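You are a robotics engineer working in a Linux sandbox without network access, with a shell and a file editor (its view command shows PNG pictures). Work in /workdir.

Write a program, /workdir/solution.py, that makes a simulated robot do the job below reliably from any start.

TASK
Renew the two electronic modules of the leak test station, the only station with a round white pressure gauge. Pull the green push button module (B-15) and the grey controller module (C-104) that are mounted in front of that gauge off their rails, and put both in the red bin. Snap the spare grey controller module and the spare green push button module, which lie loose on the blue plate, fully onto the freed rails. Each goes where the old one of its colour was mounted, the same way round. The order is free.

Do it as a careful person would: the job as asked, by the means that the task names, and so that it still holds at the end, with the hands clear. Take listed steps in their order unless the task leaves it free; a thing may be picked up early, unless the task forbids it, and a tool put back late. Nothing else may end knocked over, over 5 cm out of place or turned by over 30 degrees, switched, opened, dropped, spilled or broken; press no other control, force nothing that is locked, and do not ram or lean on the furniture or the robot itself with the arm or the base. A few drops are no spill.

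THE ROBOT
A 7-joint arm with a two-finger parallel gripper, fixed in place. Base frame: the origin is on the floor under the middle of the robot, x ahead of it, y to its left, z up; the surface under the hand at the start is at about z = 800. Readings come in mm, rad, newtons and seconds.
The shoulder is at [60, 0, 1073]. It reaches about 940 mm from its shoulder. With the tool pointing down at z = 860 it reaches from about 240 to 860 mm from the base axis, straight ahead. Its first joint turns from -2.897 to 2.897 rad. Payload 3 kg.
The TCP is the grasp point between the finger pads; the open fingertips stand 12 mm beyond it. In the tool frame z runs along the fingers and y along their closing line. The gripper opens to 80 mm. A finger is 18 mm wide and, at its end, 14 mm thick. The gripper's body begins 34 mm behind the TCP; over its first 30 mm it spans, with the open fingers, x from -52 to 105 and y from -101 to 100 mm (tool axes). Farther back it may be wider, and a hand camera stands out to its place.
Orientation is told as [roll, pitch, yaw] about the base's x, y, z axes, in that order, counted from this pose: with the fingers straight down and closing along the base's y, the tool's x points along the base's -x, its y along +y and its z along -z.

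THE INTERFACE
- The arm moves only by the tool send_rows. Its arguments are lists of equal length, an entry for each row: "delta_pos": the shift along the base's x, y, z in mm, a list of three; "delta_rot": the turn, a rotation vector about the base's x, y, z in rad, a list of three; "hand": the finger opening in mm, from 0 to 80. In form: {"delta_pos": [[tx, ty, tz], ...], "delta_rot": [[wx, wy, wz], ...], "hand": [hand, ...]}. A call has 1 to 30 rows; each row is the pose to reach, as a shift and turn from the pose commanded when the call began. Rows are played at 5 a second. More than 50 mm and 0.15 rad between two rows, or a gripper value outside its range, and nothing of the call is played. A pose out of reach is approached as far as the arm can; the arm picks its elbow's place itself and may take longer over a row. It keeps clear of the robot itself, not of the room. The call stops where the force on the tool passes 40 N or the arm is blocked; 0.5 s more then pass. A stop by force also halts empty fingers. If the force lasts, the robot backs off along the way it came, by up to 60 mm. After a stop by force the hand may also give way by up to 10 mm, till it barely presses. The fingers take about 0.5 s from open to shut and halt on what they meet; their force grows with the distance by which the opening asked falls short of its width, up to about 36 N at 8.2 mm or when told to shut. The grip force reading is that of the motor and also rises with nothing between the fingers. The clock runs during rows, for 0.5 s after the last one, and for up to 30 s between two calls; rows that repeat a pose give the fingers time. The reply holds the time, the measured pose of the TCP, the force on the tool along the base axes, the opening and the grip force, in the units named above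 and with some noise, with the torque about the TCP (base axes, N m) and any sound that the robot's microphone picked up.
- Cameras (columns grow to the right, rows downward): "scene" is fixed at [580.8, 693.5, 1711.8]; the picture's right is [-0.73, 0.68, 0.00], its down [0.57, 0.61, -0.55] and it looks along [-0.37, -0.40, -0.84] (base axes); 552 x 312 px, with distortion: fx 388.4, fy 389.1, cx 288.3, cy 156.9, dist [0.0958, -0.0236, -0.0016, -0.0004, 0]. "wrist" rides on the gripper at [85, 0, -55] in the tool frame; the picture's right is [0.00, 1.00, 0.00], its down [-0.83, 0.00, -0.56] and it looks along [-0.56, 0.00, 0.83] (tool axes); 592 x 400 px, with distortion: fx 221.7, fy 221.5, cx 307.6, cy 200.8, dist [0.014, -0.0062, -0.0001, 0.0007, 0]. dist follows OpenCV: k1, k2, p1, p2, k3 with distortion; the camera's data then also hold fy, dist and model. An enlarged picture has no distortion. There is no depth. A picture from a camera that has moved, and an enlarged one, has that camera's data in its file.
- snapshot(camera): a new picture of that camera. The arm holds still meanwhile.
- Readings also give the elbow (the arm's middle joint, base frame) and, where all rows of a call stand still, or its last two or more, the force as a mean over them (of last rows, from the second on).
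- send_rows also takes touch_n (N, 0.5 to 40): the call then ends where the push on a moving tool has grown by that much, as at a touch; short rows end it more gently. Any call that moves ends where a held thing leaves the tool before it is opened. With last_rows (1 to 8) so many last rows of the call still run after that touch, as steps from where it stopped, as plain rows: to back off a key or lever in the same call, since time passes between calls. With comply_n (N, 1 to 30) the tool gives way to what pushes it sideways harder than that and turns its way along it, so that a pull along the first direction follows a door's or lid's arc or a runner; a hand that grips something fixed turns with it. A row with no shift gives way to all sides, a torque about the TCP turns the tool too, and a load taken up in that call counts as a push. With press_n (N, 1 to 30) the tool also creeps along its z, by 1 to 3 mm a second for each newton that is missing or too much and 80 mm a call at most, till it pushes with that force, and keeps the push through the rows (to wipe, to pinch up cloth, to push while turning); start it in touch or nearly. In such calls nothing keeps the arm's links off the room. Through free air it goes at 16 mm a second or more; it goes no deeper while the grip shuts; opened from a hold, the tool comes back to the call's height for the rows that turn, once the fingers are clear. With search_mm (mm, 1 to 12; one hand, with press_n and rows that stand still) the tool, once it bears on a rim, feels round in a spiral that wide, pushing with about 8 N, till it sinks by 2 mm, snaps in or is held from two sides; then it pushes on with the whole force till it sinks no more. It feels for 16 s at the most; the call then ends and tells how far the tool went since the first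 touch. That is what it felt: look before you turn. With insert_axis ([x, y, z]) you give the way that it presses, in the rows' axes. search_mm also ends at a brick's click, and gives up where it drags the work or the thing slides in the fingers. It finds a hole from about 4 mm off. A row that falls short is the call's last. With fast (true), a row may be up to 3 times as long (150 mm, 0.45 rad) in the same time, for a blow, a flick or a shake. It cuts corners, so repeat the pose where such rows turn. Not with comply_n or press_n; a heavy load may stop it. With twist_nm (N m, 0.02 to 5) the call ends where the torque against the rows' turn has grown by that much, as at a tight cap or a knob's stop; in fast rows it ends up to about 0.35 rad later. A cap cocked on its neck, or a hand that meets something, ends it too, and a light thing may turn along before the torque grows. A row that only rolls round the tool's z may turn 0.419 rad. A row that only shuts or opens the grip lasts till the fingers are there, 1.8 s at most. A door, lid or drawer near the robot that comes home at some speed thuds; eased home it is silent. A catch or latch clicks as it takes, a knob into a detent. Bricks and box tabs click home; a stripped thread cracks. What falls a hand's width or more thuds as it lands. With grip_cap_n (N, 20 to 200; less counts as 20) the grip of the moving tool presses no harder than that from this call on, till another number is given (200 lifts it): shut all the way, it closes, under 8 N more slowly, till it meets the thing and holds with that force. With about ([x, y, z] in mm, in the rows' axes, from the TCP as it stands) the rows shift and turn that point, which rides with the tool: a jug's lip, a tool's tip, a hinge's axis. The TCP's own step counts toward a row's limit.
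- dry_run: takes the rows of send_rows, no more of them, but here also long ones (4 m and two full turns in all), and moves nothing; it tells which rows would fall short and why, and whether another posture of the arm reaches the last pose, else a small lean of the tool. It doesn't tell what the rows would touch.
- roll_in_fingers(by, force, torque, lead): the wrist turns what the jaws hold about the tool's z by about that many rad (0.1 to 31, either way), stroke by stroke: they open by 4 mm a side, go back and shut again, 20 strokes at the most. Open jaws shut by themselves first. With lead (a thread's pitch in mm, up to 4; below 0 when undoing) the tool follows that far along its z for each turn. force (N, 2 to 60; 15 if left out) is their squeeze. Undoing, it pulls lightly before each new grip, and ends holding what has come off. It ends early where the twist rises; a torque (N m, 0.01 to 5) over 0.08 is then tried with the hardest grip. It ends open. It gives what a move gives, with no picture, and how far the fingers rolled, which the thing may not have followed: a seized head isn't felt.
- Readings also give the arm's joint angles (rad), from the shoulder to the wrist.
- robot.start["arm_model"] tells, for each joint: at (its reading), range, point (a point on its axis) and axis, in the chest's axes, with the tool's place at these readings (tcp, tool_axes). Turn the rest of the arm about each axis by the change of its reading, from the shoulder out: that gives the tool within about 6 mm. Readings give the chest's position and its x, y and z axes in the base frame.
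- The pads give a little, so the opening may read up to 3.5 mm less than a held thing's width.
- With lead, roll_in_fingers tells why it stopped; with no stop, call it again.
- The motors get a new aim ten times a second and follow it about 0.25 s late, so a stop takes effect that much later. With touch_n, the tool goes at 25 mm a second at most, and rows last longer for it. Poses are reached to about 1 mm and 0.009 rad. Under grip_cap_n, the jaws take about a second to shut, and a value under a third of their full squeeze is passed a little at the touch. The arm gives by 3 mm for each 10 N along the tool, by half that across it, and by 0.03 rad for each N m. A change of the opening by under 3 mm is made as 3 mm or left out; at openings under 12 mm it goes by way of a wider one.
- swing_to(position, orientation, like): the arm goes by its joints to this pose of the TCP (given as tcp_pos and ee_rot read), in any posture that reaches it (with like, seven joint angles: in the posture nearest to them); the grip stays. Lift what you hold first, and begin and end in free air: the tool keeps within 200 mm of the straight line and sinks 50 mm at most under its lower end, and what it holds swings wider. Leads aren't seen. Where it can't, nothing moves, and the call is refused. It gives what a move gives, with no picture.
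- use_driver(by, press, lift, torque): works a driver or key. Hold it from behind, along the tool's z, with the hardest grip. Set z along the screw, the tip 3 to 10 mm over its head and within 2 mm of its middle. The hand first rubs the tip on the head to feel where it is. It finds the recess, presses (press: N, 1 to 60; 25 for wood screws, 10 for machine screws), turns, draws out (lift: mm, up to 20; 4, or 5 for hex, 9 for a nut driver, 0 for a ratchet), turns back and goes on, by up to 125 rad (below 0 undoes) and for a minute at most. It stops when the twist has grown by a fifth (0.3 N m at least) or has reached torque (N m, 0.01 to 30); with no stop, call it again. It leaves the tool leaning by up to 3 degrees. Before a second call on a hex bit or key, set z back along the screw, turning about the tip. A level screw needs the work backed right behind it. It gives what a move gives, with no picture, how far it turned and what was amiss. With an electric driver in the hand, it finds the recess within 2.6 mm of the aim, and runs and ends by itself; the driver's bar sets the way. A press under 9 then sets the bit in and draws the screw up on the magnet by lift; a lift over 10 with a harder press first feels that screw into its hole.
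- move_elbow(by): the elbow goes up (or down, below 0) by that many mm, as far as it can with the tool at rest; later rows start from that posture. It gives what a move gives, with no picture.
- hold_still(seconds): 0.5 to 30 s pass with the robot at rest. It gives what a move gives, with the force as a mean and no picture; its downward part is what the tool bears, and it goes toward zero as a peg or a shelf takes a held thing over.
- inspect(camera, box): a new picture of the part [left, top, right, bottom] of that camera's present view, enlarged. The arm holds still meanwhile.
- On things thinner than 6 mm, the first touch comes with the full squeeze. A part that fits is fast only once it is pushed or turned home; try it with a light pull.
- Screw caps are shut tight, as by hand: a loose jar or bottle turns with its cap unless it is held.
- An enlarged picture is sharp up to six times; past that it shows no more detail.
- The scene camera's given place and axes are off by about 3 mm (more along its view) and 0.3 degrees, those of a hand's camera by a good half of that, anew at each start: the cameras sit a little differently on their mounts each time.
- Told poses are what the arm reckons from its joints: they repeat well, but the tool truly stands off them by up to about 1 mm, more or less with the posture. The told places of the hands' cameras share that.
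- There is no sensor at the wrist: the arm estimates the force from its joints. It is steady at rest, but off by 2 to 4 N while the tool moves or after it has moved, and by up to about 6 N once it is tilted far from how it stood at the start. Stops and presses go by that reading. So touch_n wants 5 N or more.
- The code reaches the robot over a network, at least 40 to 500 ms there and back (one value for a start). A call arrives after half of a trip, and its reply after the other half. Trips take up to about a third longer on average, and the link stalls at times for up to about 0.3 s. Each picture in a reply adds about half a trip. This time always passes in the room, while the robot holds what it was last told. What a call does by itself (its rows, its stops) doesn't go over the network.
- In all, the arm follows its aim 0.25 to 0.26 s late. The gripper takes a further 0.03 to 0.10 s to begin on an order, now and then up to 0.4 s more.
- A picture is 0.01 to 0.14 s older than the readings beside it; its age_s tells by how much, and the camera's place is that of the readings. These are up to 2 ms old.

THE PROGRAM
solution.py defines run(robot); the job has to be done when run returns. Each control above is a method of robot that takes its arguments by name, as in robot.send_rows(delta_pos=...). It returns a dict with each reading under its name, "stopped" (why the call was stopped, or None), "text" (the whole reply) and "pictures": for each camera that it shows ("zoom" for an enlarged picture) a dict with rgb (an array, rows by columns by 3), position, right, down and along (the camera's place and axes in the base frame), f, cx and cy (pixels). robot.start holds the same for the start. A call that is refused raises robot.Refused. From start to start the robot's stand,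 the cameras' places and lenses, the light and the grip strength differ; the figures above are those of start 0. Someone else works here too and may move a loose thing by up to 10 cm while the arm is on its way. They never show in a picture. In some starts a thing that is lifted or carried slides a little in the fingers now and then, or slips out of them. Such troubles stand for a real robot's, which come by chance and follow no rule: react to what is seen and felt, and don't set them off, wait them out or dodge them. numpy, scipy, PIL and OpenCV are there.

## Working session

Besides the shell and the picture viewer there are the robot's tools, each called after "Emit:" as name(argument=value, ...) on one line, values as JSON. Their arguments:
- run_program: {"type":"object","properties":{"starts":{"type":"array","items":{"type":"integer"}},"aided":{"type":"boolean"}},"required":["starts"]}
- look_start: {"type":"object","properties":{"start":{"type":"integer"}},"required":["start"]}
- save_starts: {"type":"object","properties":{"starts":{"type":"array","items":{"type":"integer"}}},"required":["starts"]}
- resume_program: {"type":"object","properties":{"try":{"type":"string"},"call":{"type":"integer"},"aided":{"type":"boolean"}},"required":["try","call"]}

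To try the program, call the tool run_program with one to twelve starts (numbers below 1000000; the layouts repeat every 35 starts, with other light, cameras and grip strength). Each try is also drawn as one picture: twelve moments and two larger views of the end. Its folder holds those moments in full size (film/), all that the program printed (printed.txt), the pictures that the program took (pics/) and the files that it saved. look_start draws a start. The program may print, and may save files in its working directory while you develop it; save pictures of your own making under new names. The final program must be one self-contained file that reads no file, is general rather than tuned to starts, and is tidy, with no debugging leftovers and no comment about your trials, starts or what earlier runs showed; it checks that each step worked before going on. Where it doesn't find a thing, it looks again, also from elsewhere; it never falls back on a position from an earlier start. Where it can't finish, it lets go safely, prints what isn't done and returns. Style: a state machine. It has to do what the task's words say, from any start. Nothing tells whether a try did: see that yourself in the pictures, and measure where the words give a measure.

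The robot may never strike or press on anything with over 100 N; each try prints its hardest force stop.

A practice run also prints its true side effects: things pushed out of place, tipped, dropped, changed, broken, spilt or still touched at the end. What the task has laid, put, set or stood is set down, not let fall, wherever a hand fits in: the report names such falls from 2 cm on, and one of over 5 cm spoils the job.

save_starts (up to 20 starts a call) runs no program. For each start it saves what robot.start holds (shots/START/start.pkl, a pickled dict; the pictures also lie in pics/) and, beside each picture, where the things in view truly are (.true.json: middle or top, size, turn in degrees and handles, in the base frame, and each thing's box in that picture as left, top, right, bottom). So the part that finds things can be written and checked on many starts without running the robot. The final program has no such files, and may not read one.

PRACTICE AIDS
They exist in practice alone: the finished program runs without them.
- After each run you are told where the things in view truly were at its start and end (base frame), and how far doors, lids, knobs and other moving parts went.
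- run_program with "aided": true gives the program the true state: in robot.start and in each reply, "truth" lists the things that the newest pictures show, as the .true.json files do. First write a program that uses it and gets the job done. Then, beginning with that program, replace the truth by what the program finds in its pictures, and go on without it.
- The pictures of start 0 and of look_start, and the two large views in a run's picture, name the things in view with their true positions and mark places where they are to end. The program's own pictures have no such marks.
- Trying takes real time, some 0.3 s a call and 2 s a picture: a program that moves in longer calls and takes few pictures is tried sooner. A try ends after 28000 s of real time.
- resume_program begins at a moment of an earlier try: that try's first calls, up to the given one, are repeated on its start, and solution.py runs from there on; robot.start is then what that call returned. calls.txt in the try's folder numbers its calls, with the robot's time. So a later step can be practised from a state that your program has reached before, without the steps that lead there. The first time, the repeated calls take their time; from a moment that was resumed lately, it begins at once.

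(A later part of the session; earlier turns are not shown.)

View /workdir/runs/051_start194/film.png

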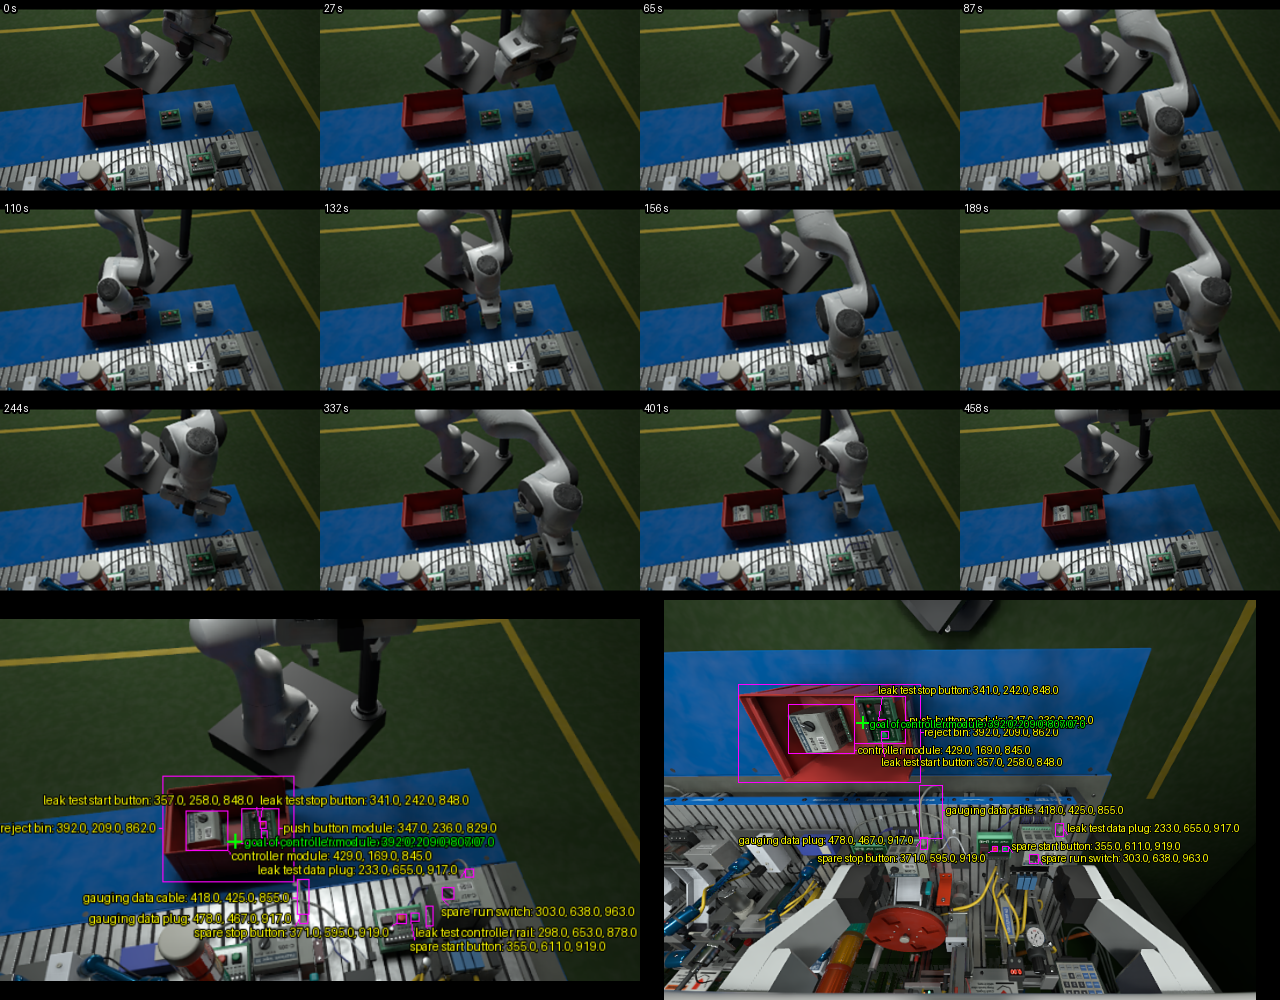

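View /workdir/runs/051_start190/film.png

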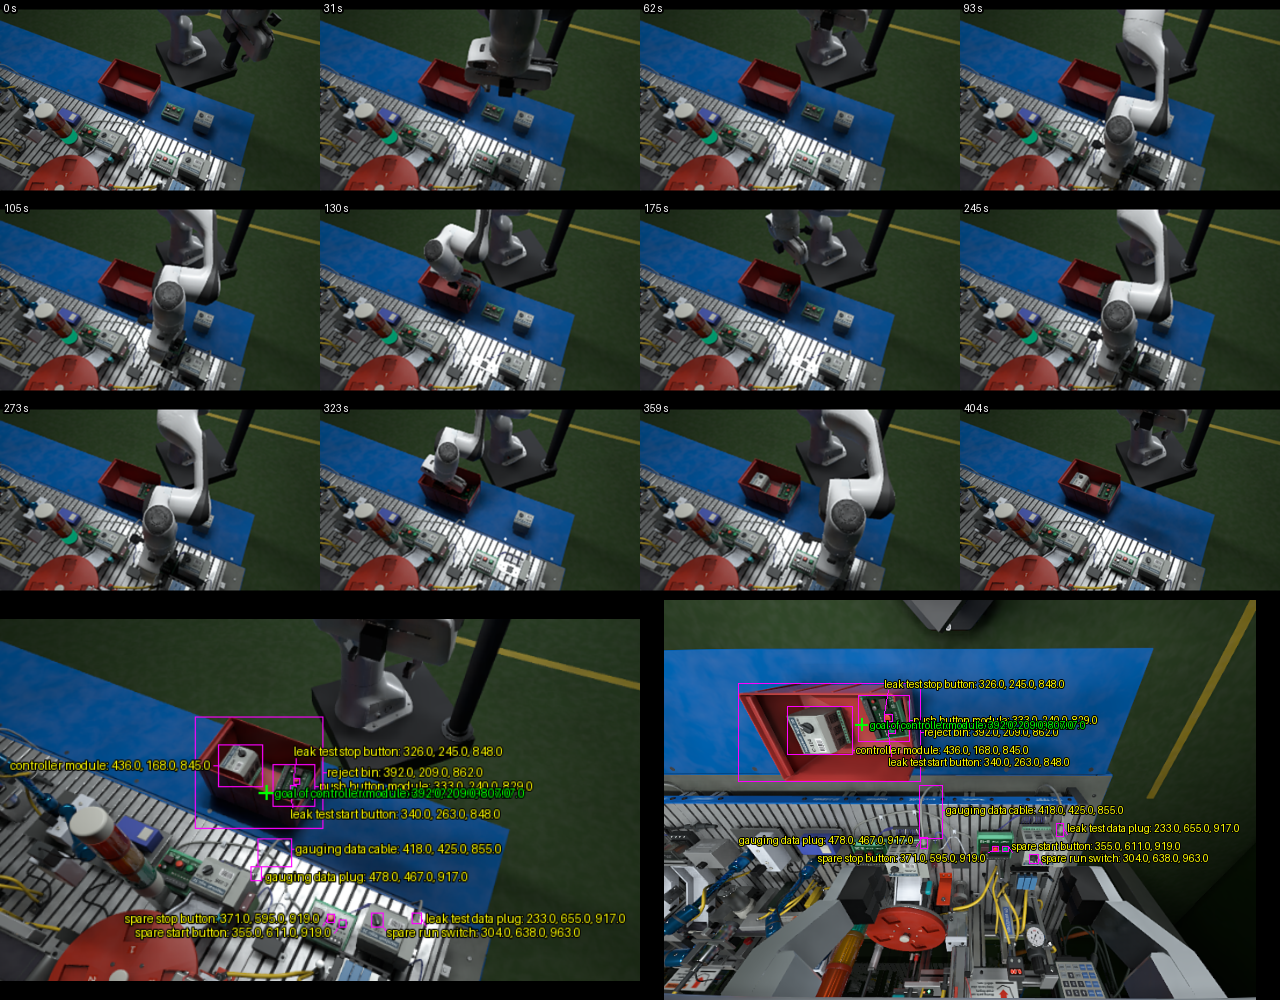

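View /workdir/runs/051_start188/film.png

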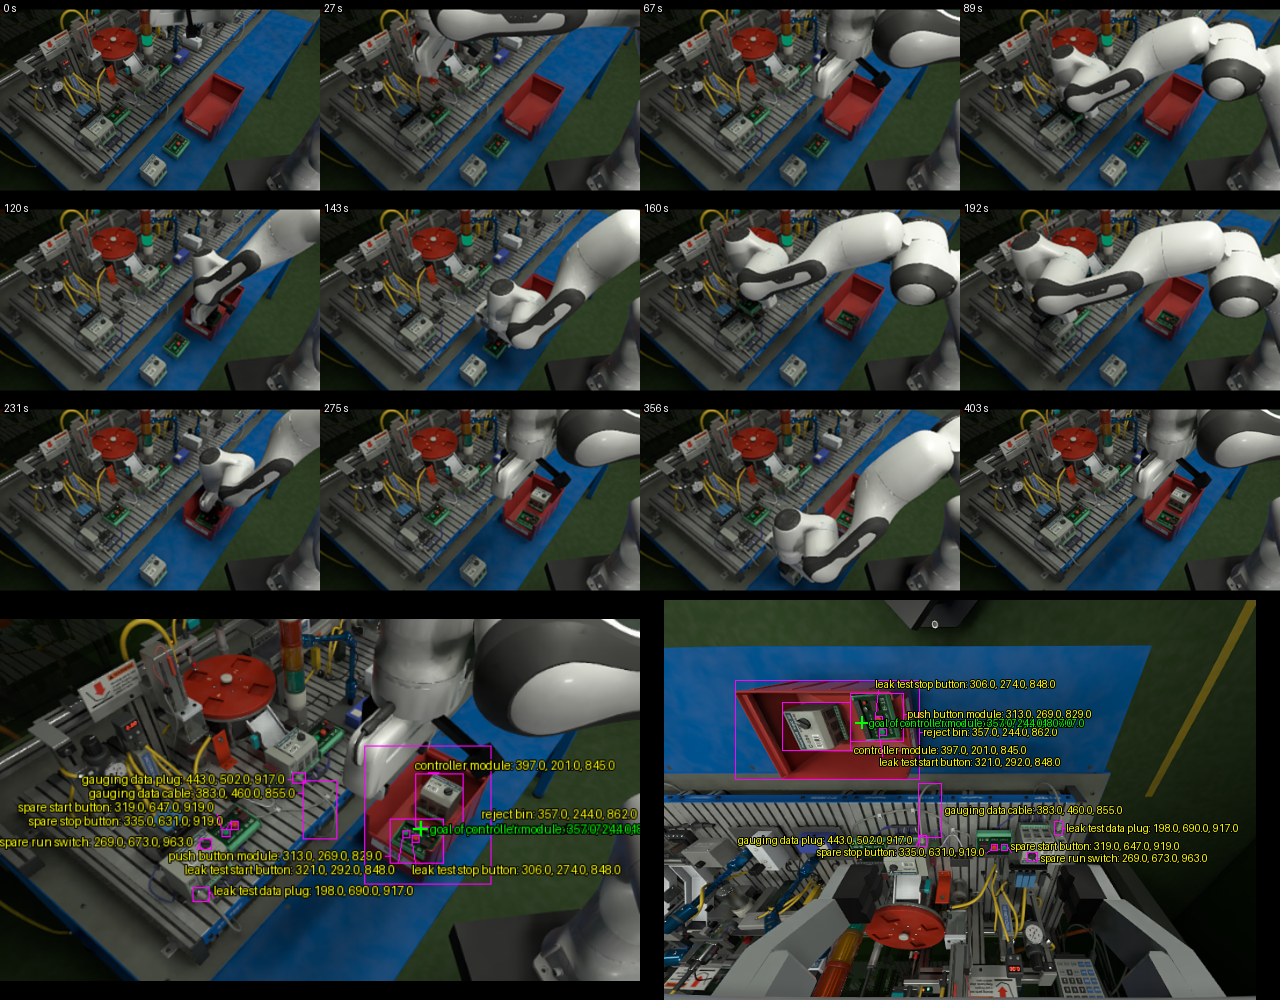

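```bash
cd /workdir && head -c 600 runs/051_start190/calls.txt; echo; grep -n -i -E "left|slip|thud|stop" runs/051_start190/calls.txt runs/051_start188/calls.txt runs/051_start194/calls.txt | cut -c1-260 | head -40
```

```text
1 3.9 s send_rows
2 4.2 s snapshot
3 6.7 s snapshot
4 7.4 s inspect
5 10.4 s send_rows
6 10.7 s inspect
7 21.9 s inspect
8 22.6 s inspect
9 30.6 s inspect
10 33.1 s send_rows
11 33.4 s snapshot
12 33.9 s inspect
13 44.2 s inspect
14 44.9 s inspect
15 62.0 s inspect
16 62.8 s inspect
17 77.0 s inspect
18 81.2 s send_rows
19 81.5 s inspect
20 84.8 s send_rows
21 85.1 s inspect
22 86.7 s send_rows
23 87.9 s send_rows
24 89.1 s send_rows
25 92.5 s send_rows
26 93.7 s send_rows
27 95.6 s send_rows
28 95.8 s inspect
29 98.7 s send_rows
30 100.9 s send_rows
31 104.9 s dry_run
32 109.5 s send_rows
33 
```

```bash
cd /workdir && python3 -m py_compile solution.py && echo compiled; grep -n -E "^(import|from) " solution.py; grep -n -i -E "open\(|\.load|imread|imwrite|pickle|truth|debug|TODO|trial|start [0-9]|earlier run" solution.py; echo ---; grep -n "print(" solution.py; echo ---; for d in runs/051_start*; do md5sum $d/solution.py; done | cut -d' ' -f1 | sort | uniq -c
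```

```text
compiled
6:import itertools
7:from collections import Counter, namedtuple
8:from contextlib import suppress
9:from functools import cache
11:import cv2
12:import numpy as np
13:from scipy.ndimage import gaussian_filter
14:from scipy.spatial.transform import Rotation
443:                trials = [pose.shifted(.04 * step * (self.view.pose.p - middle)) if axis is None
445:                score, pose = max([(score, pose)] + [self.slide(trial, 15) for trial in trials],
446:                                  key=lambda trial: trial[0])
452:    def best_poses(trials, most):
453:        return distinct([pose for _, pose in sorted(trials, key=lambda trial: -trial[0])], alike, most)
462:    trials = [evidence.slide(shape.stood(R, spot), .55 * TILE) for spot in spots for R in rotations]
464:    return best_poses([evidence.climb(pose, axes) for pose in best_poses(trials, most)], 20)
573:        self.load = self.in_hand = self.load_width = None
610:        if self.load and ('left the tool' in stopped or self.width < self.load_width - 4):
637:        return [(hand(self.opening), tool)] + ([(self.load, tool @ self.in_hand)] if self.load else [])
690:        self.load, self.in_hand, self.load_width = shape, self.pose.inv @ pose, min(self.width, width)
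694:        self.load = None
709:        return View(picture, tool @ camera.pose, blockers + ([(self.load, self.load_pose)] if self.load else []))
718:                            key=lambda trial: trial[1])
724:        tool, was = self.pose, self.load_pose
725:        view = self.look(was(self.load.middle), 65)
729:        pose, quality = fit(self.load, was, [view], (3, 2, 1.3, 1, 1), freedom)
734:            trial = fit(self.load, start, [view], (5, 3, 2, 1.3, 1, 1), freedom)
735:            if trial[1] > quality + .03:
736:                pose, quality = trial
738:            pose, quality = max((fit(self.load, was.turned(roll * x, tool.p), [view], (5, 3, 2, 1.3, 1, 1))
739:                                 for roll in (-.18, -.09, .09, .18)), key=lambda trial: trial[1])
981:                    self.module.pose, self.arm.load = self.arm.load_pose, None
1084:            module.kind.mount = Pose(R, arm.load_pose(held) - R @ held)
1087:        if arm.load_pose.p[2] < module.pose.p[2] + 10:
1138:                or arm.in_hand.inv.near(kind.hold, 12, .3) and hand_fits(seat(0), arm.load_width, self.obstacles(), 0)
1178:            if module.untried(tool) and hand_fits(tool, arm.load_width, self.obstacles()):
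1209:            if arm.load:
1231:        return (self.bench.p[2] if self.bench else PLATE_Z + 150) + CARRY + (0 if self.arm.load else 25)
1256:        return self.arm.load_pose.p[2] - self.module.kind.mount.p[2]
1329:                    for reaches in ((2.5, 1.5, 1, 1), (8, 6, 4, 2.5, 1.5, 1, 1))), key=lambda trial: trial[1])
1347:            trials = []
1351:                    trials.append((quality, pose))
1354:            if trials:
1355:                return max(trials, key=lambda trial: trial[0])[1]
1453:        for tool in release_poses(self.module.kind, arm.in_hand, arm.load_width, contents)[:400]:
1467:        up = arm.pose.shifted(Z * max(0, self.floor - arm.load.bottom(arm.load_pose)))
1486:        self.module.pose = arm.load_pose
1487:        arm.release(opening_for(arm.load_width))
1507:        arm.load = None
---
980:                    print(f'The {self.module.name} slipped out of the fingers.')
984:                    print(f'{state.__name__}: {reason}')
986:            print(f'Giving up: {reason}.')
1218:                print(f'Not done: the {module.name} is not {"in the bin" if module.old else "on its rail"}.')
1220:            print('Both modules are renewed.')
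---
     12 40b2b5bc7d9af77f9fcbf39cf58826d4
```

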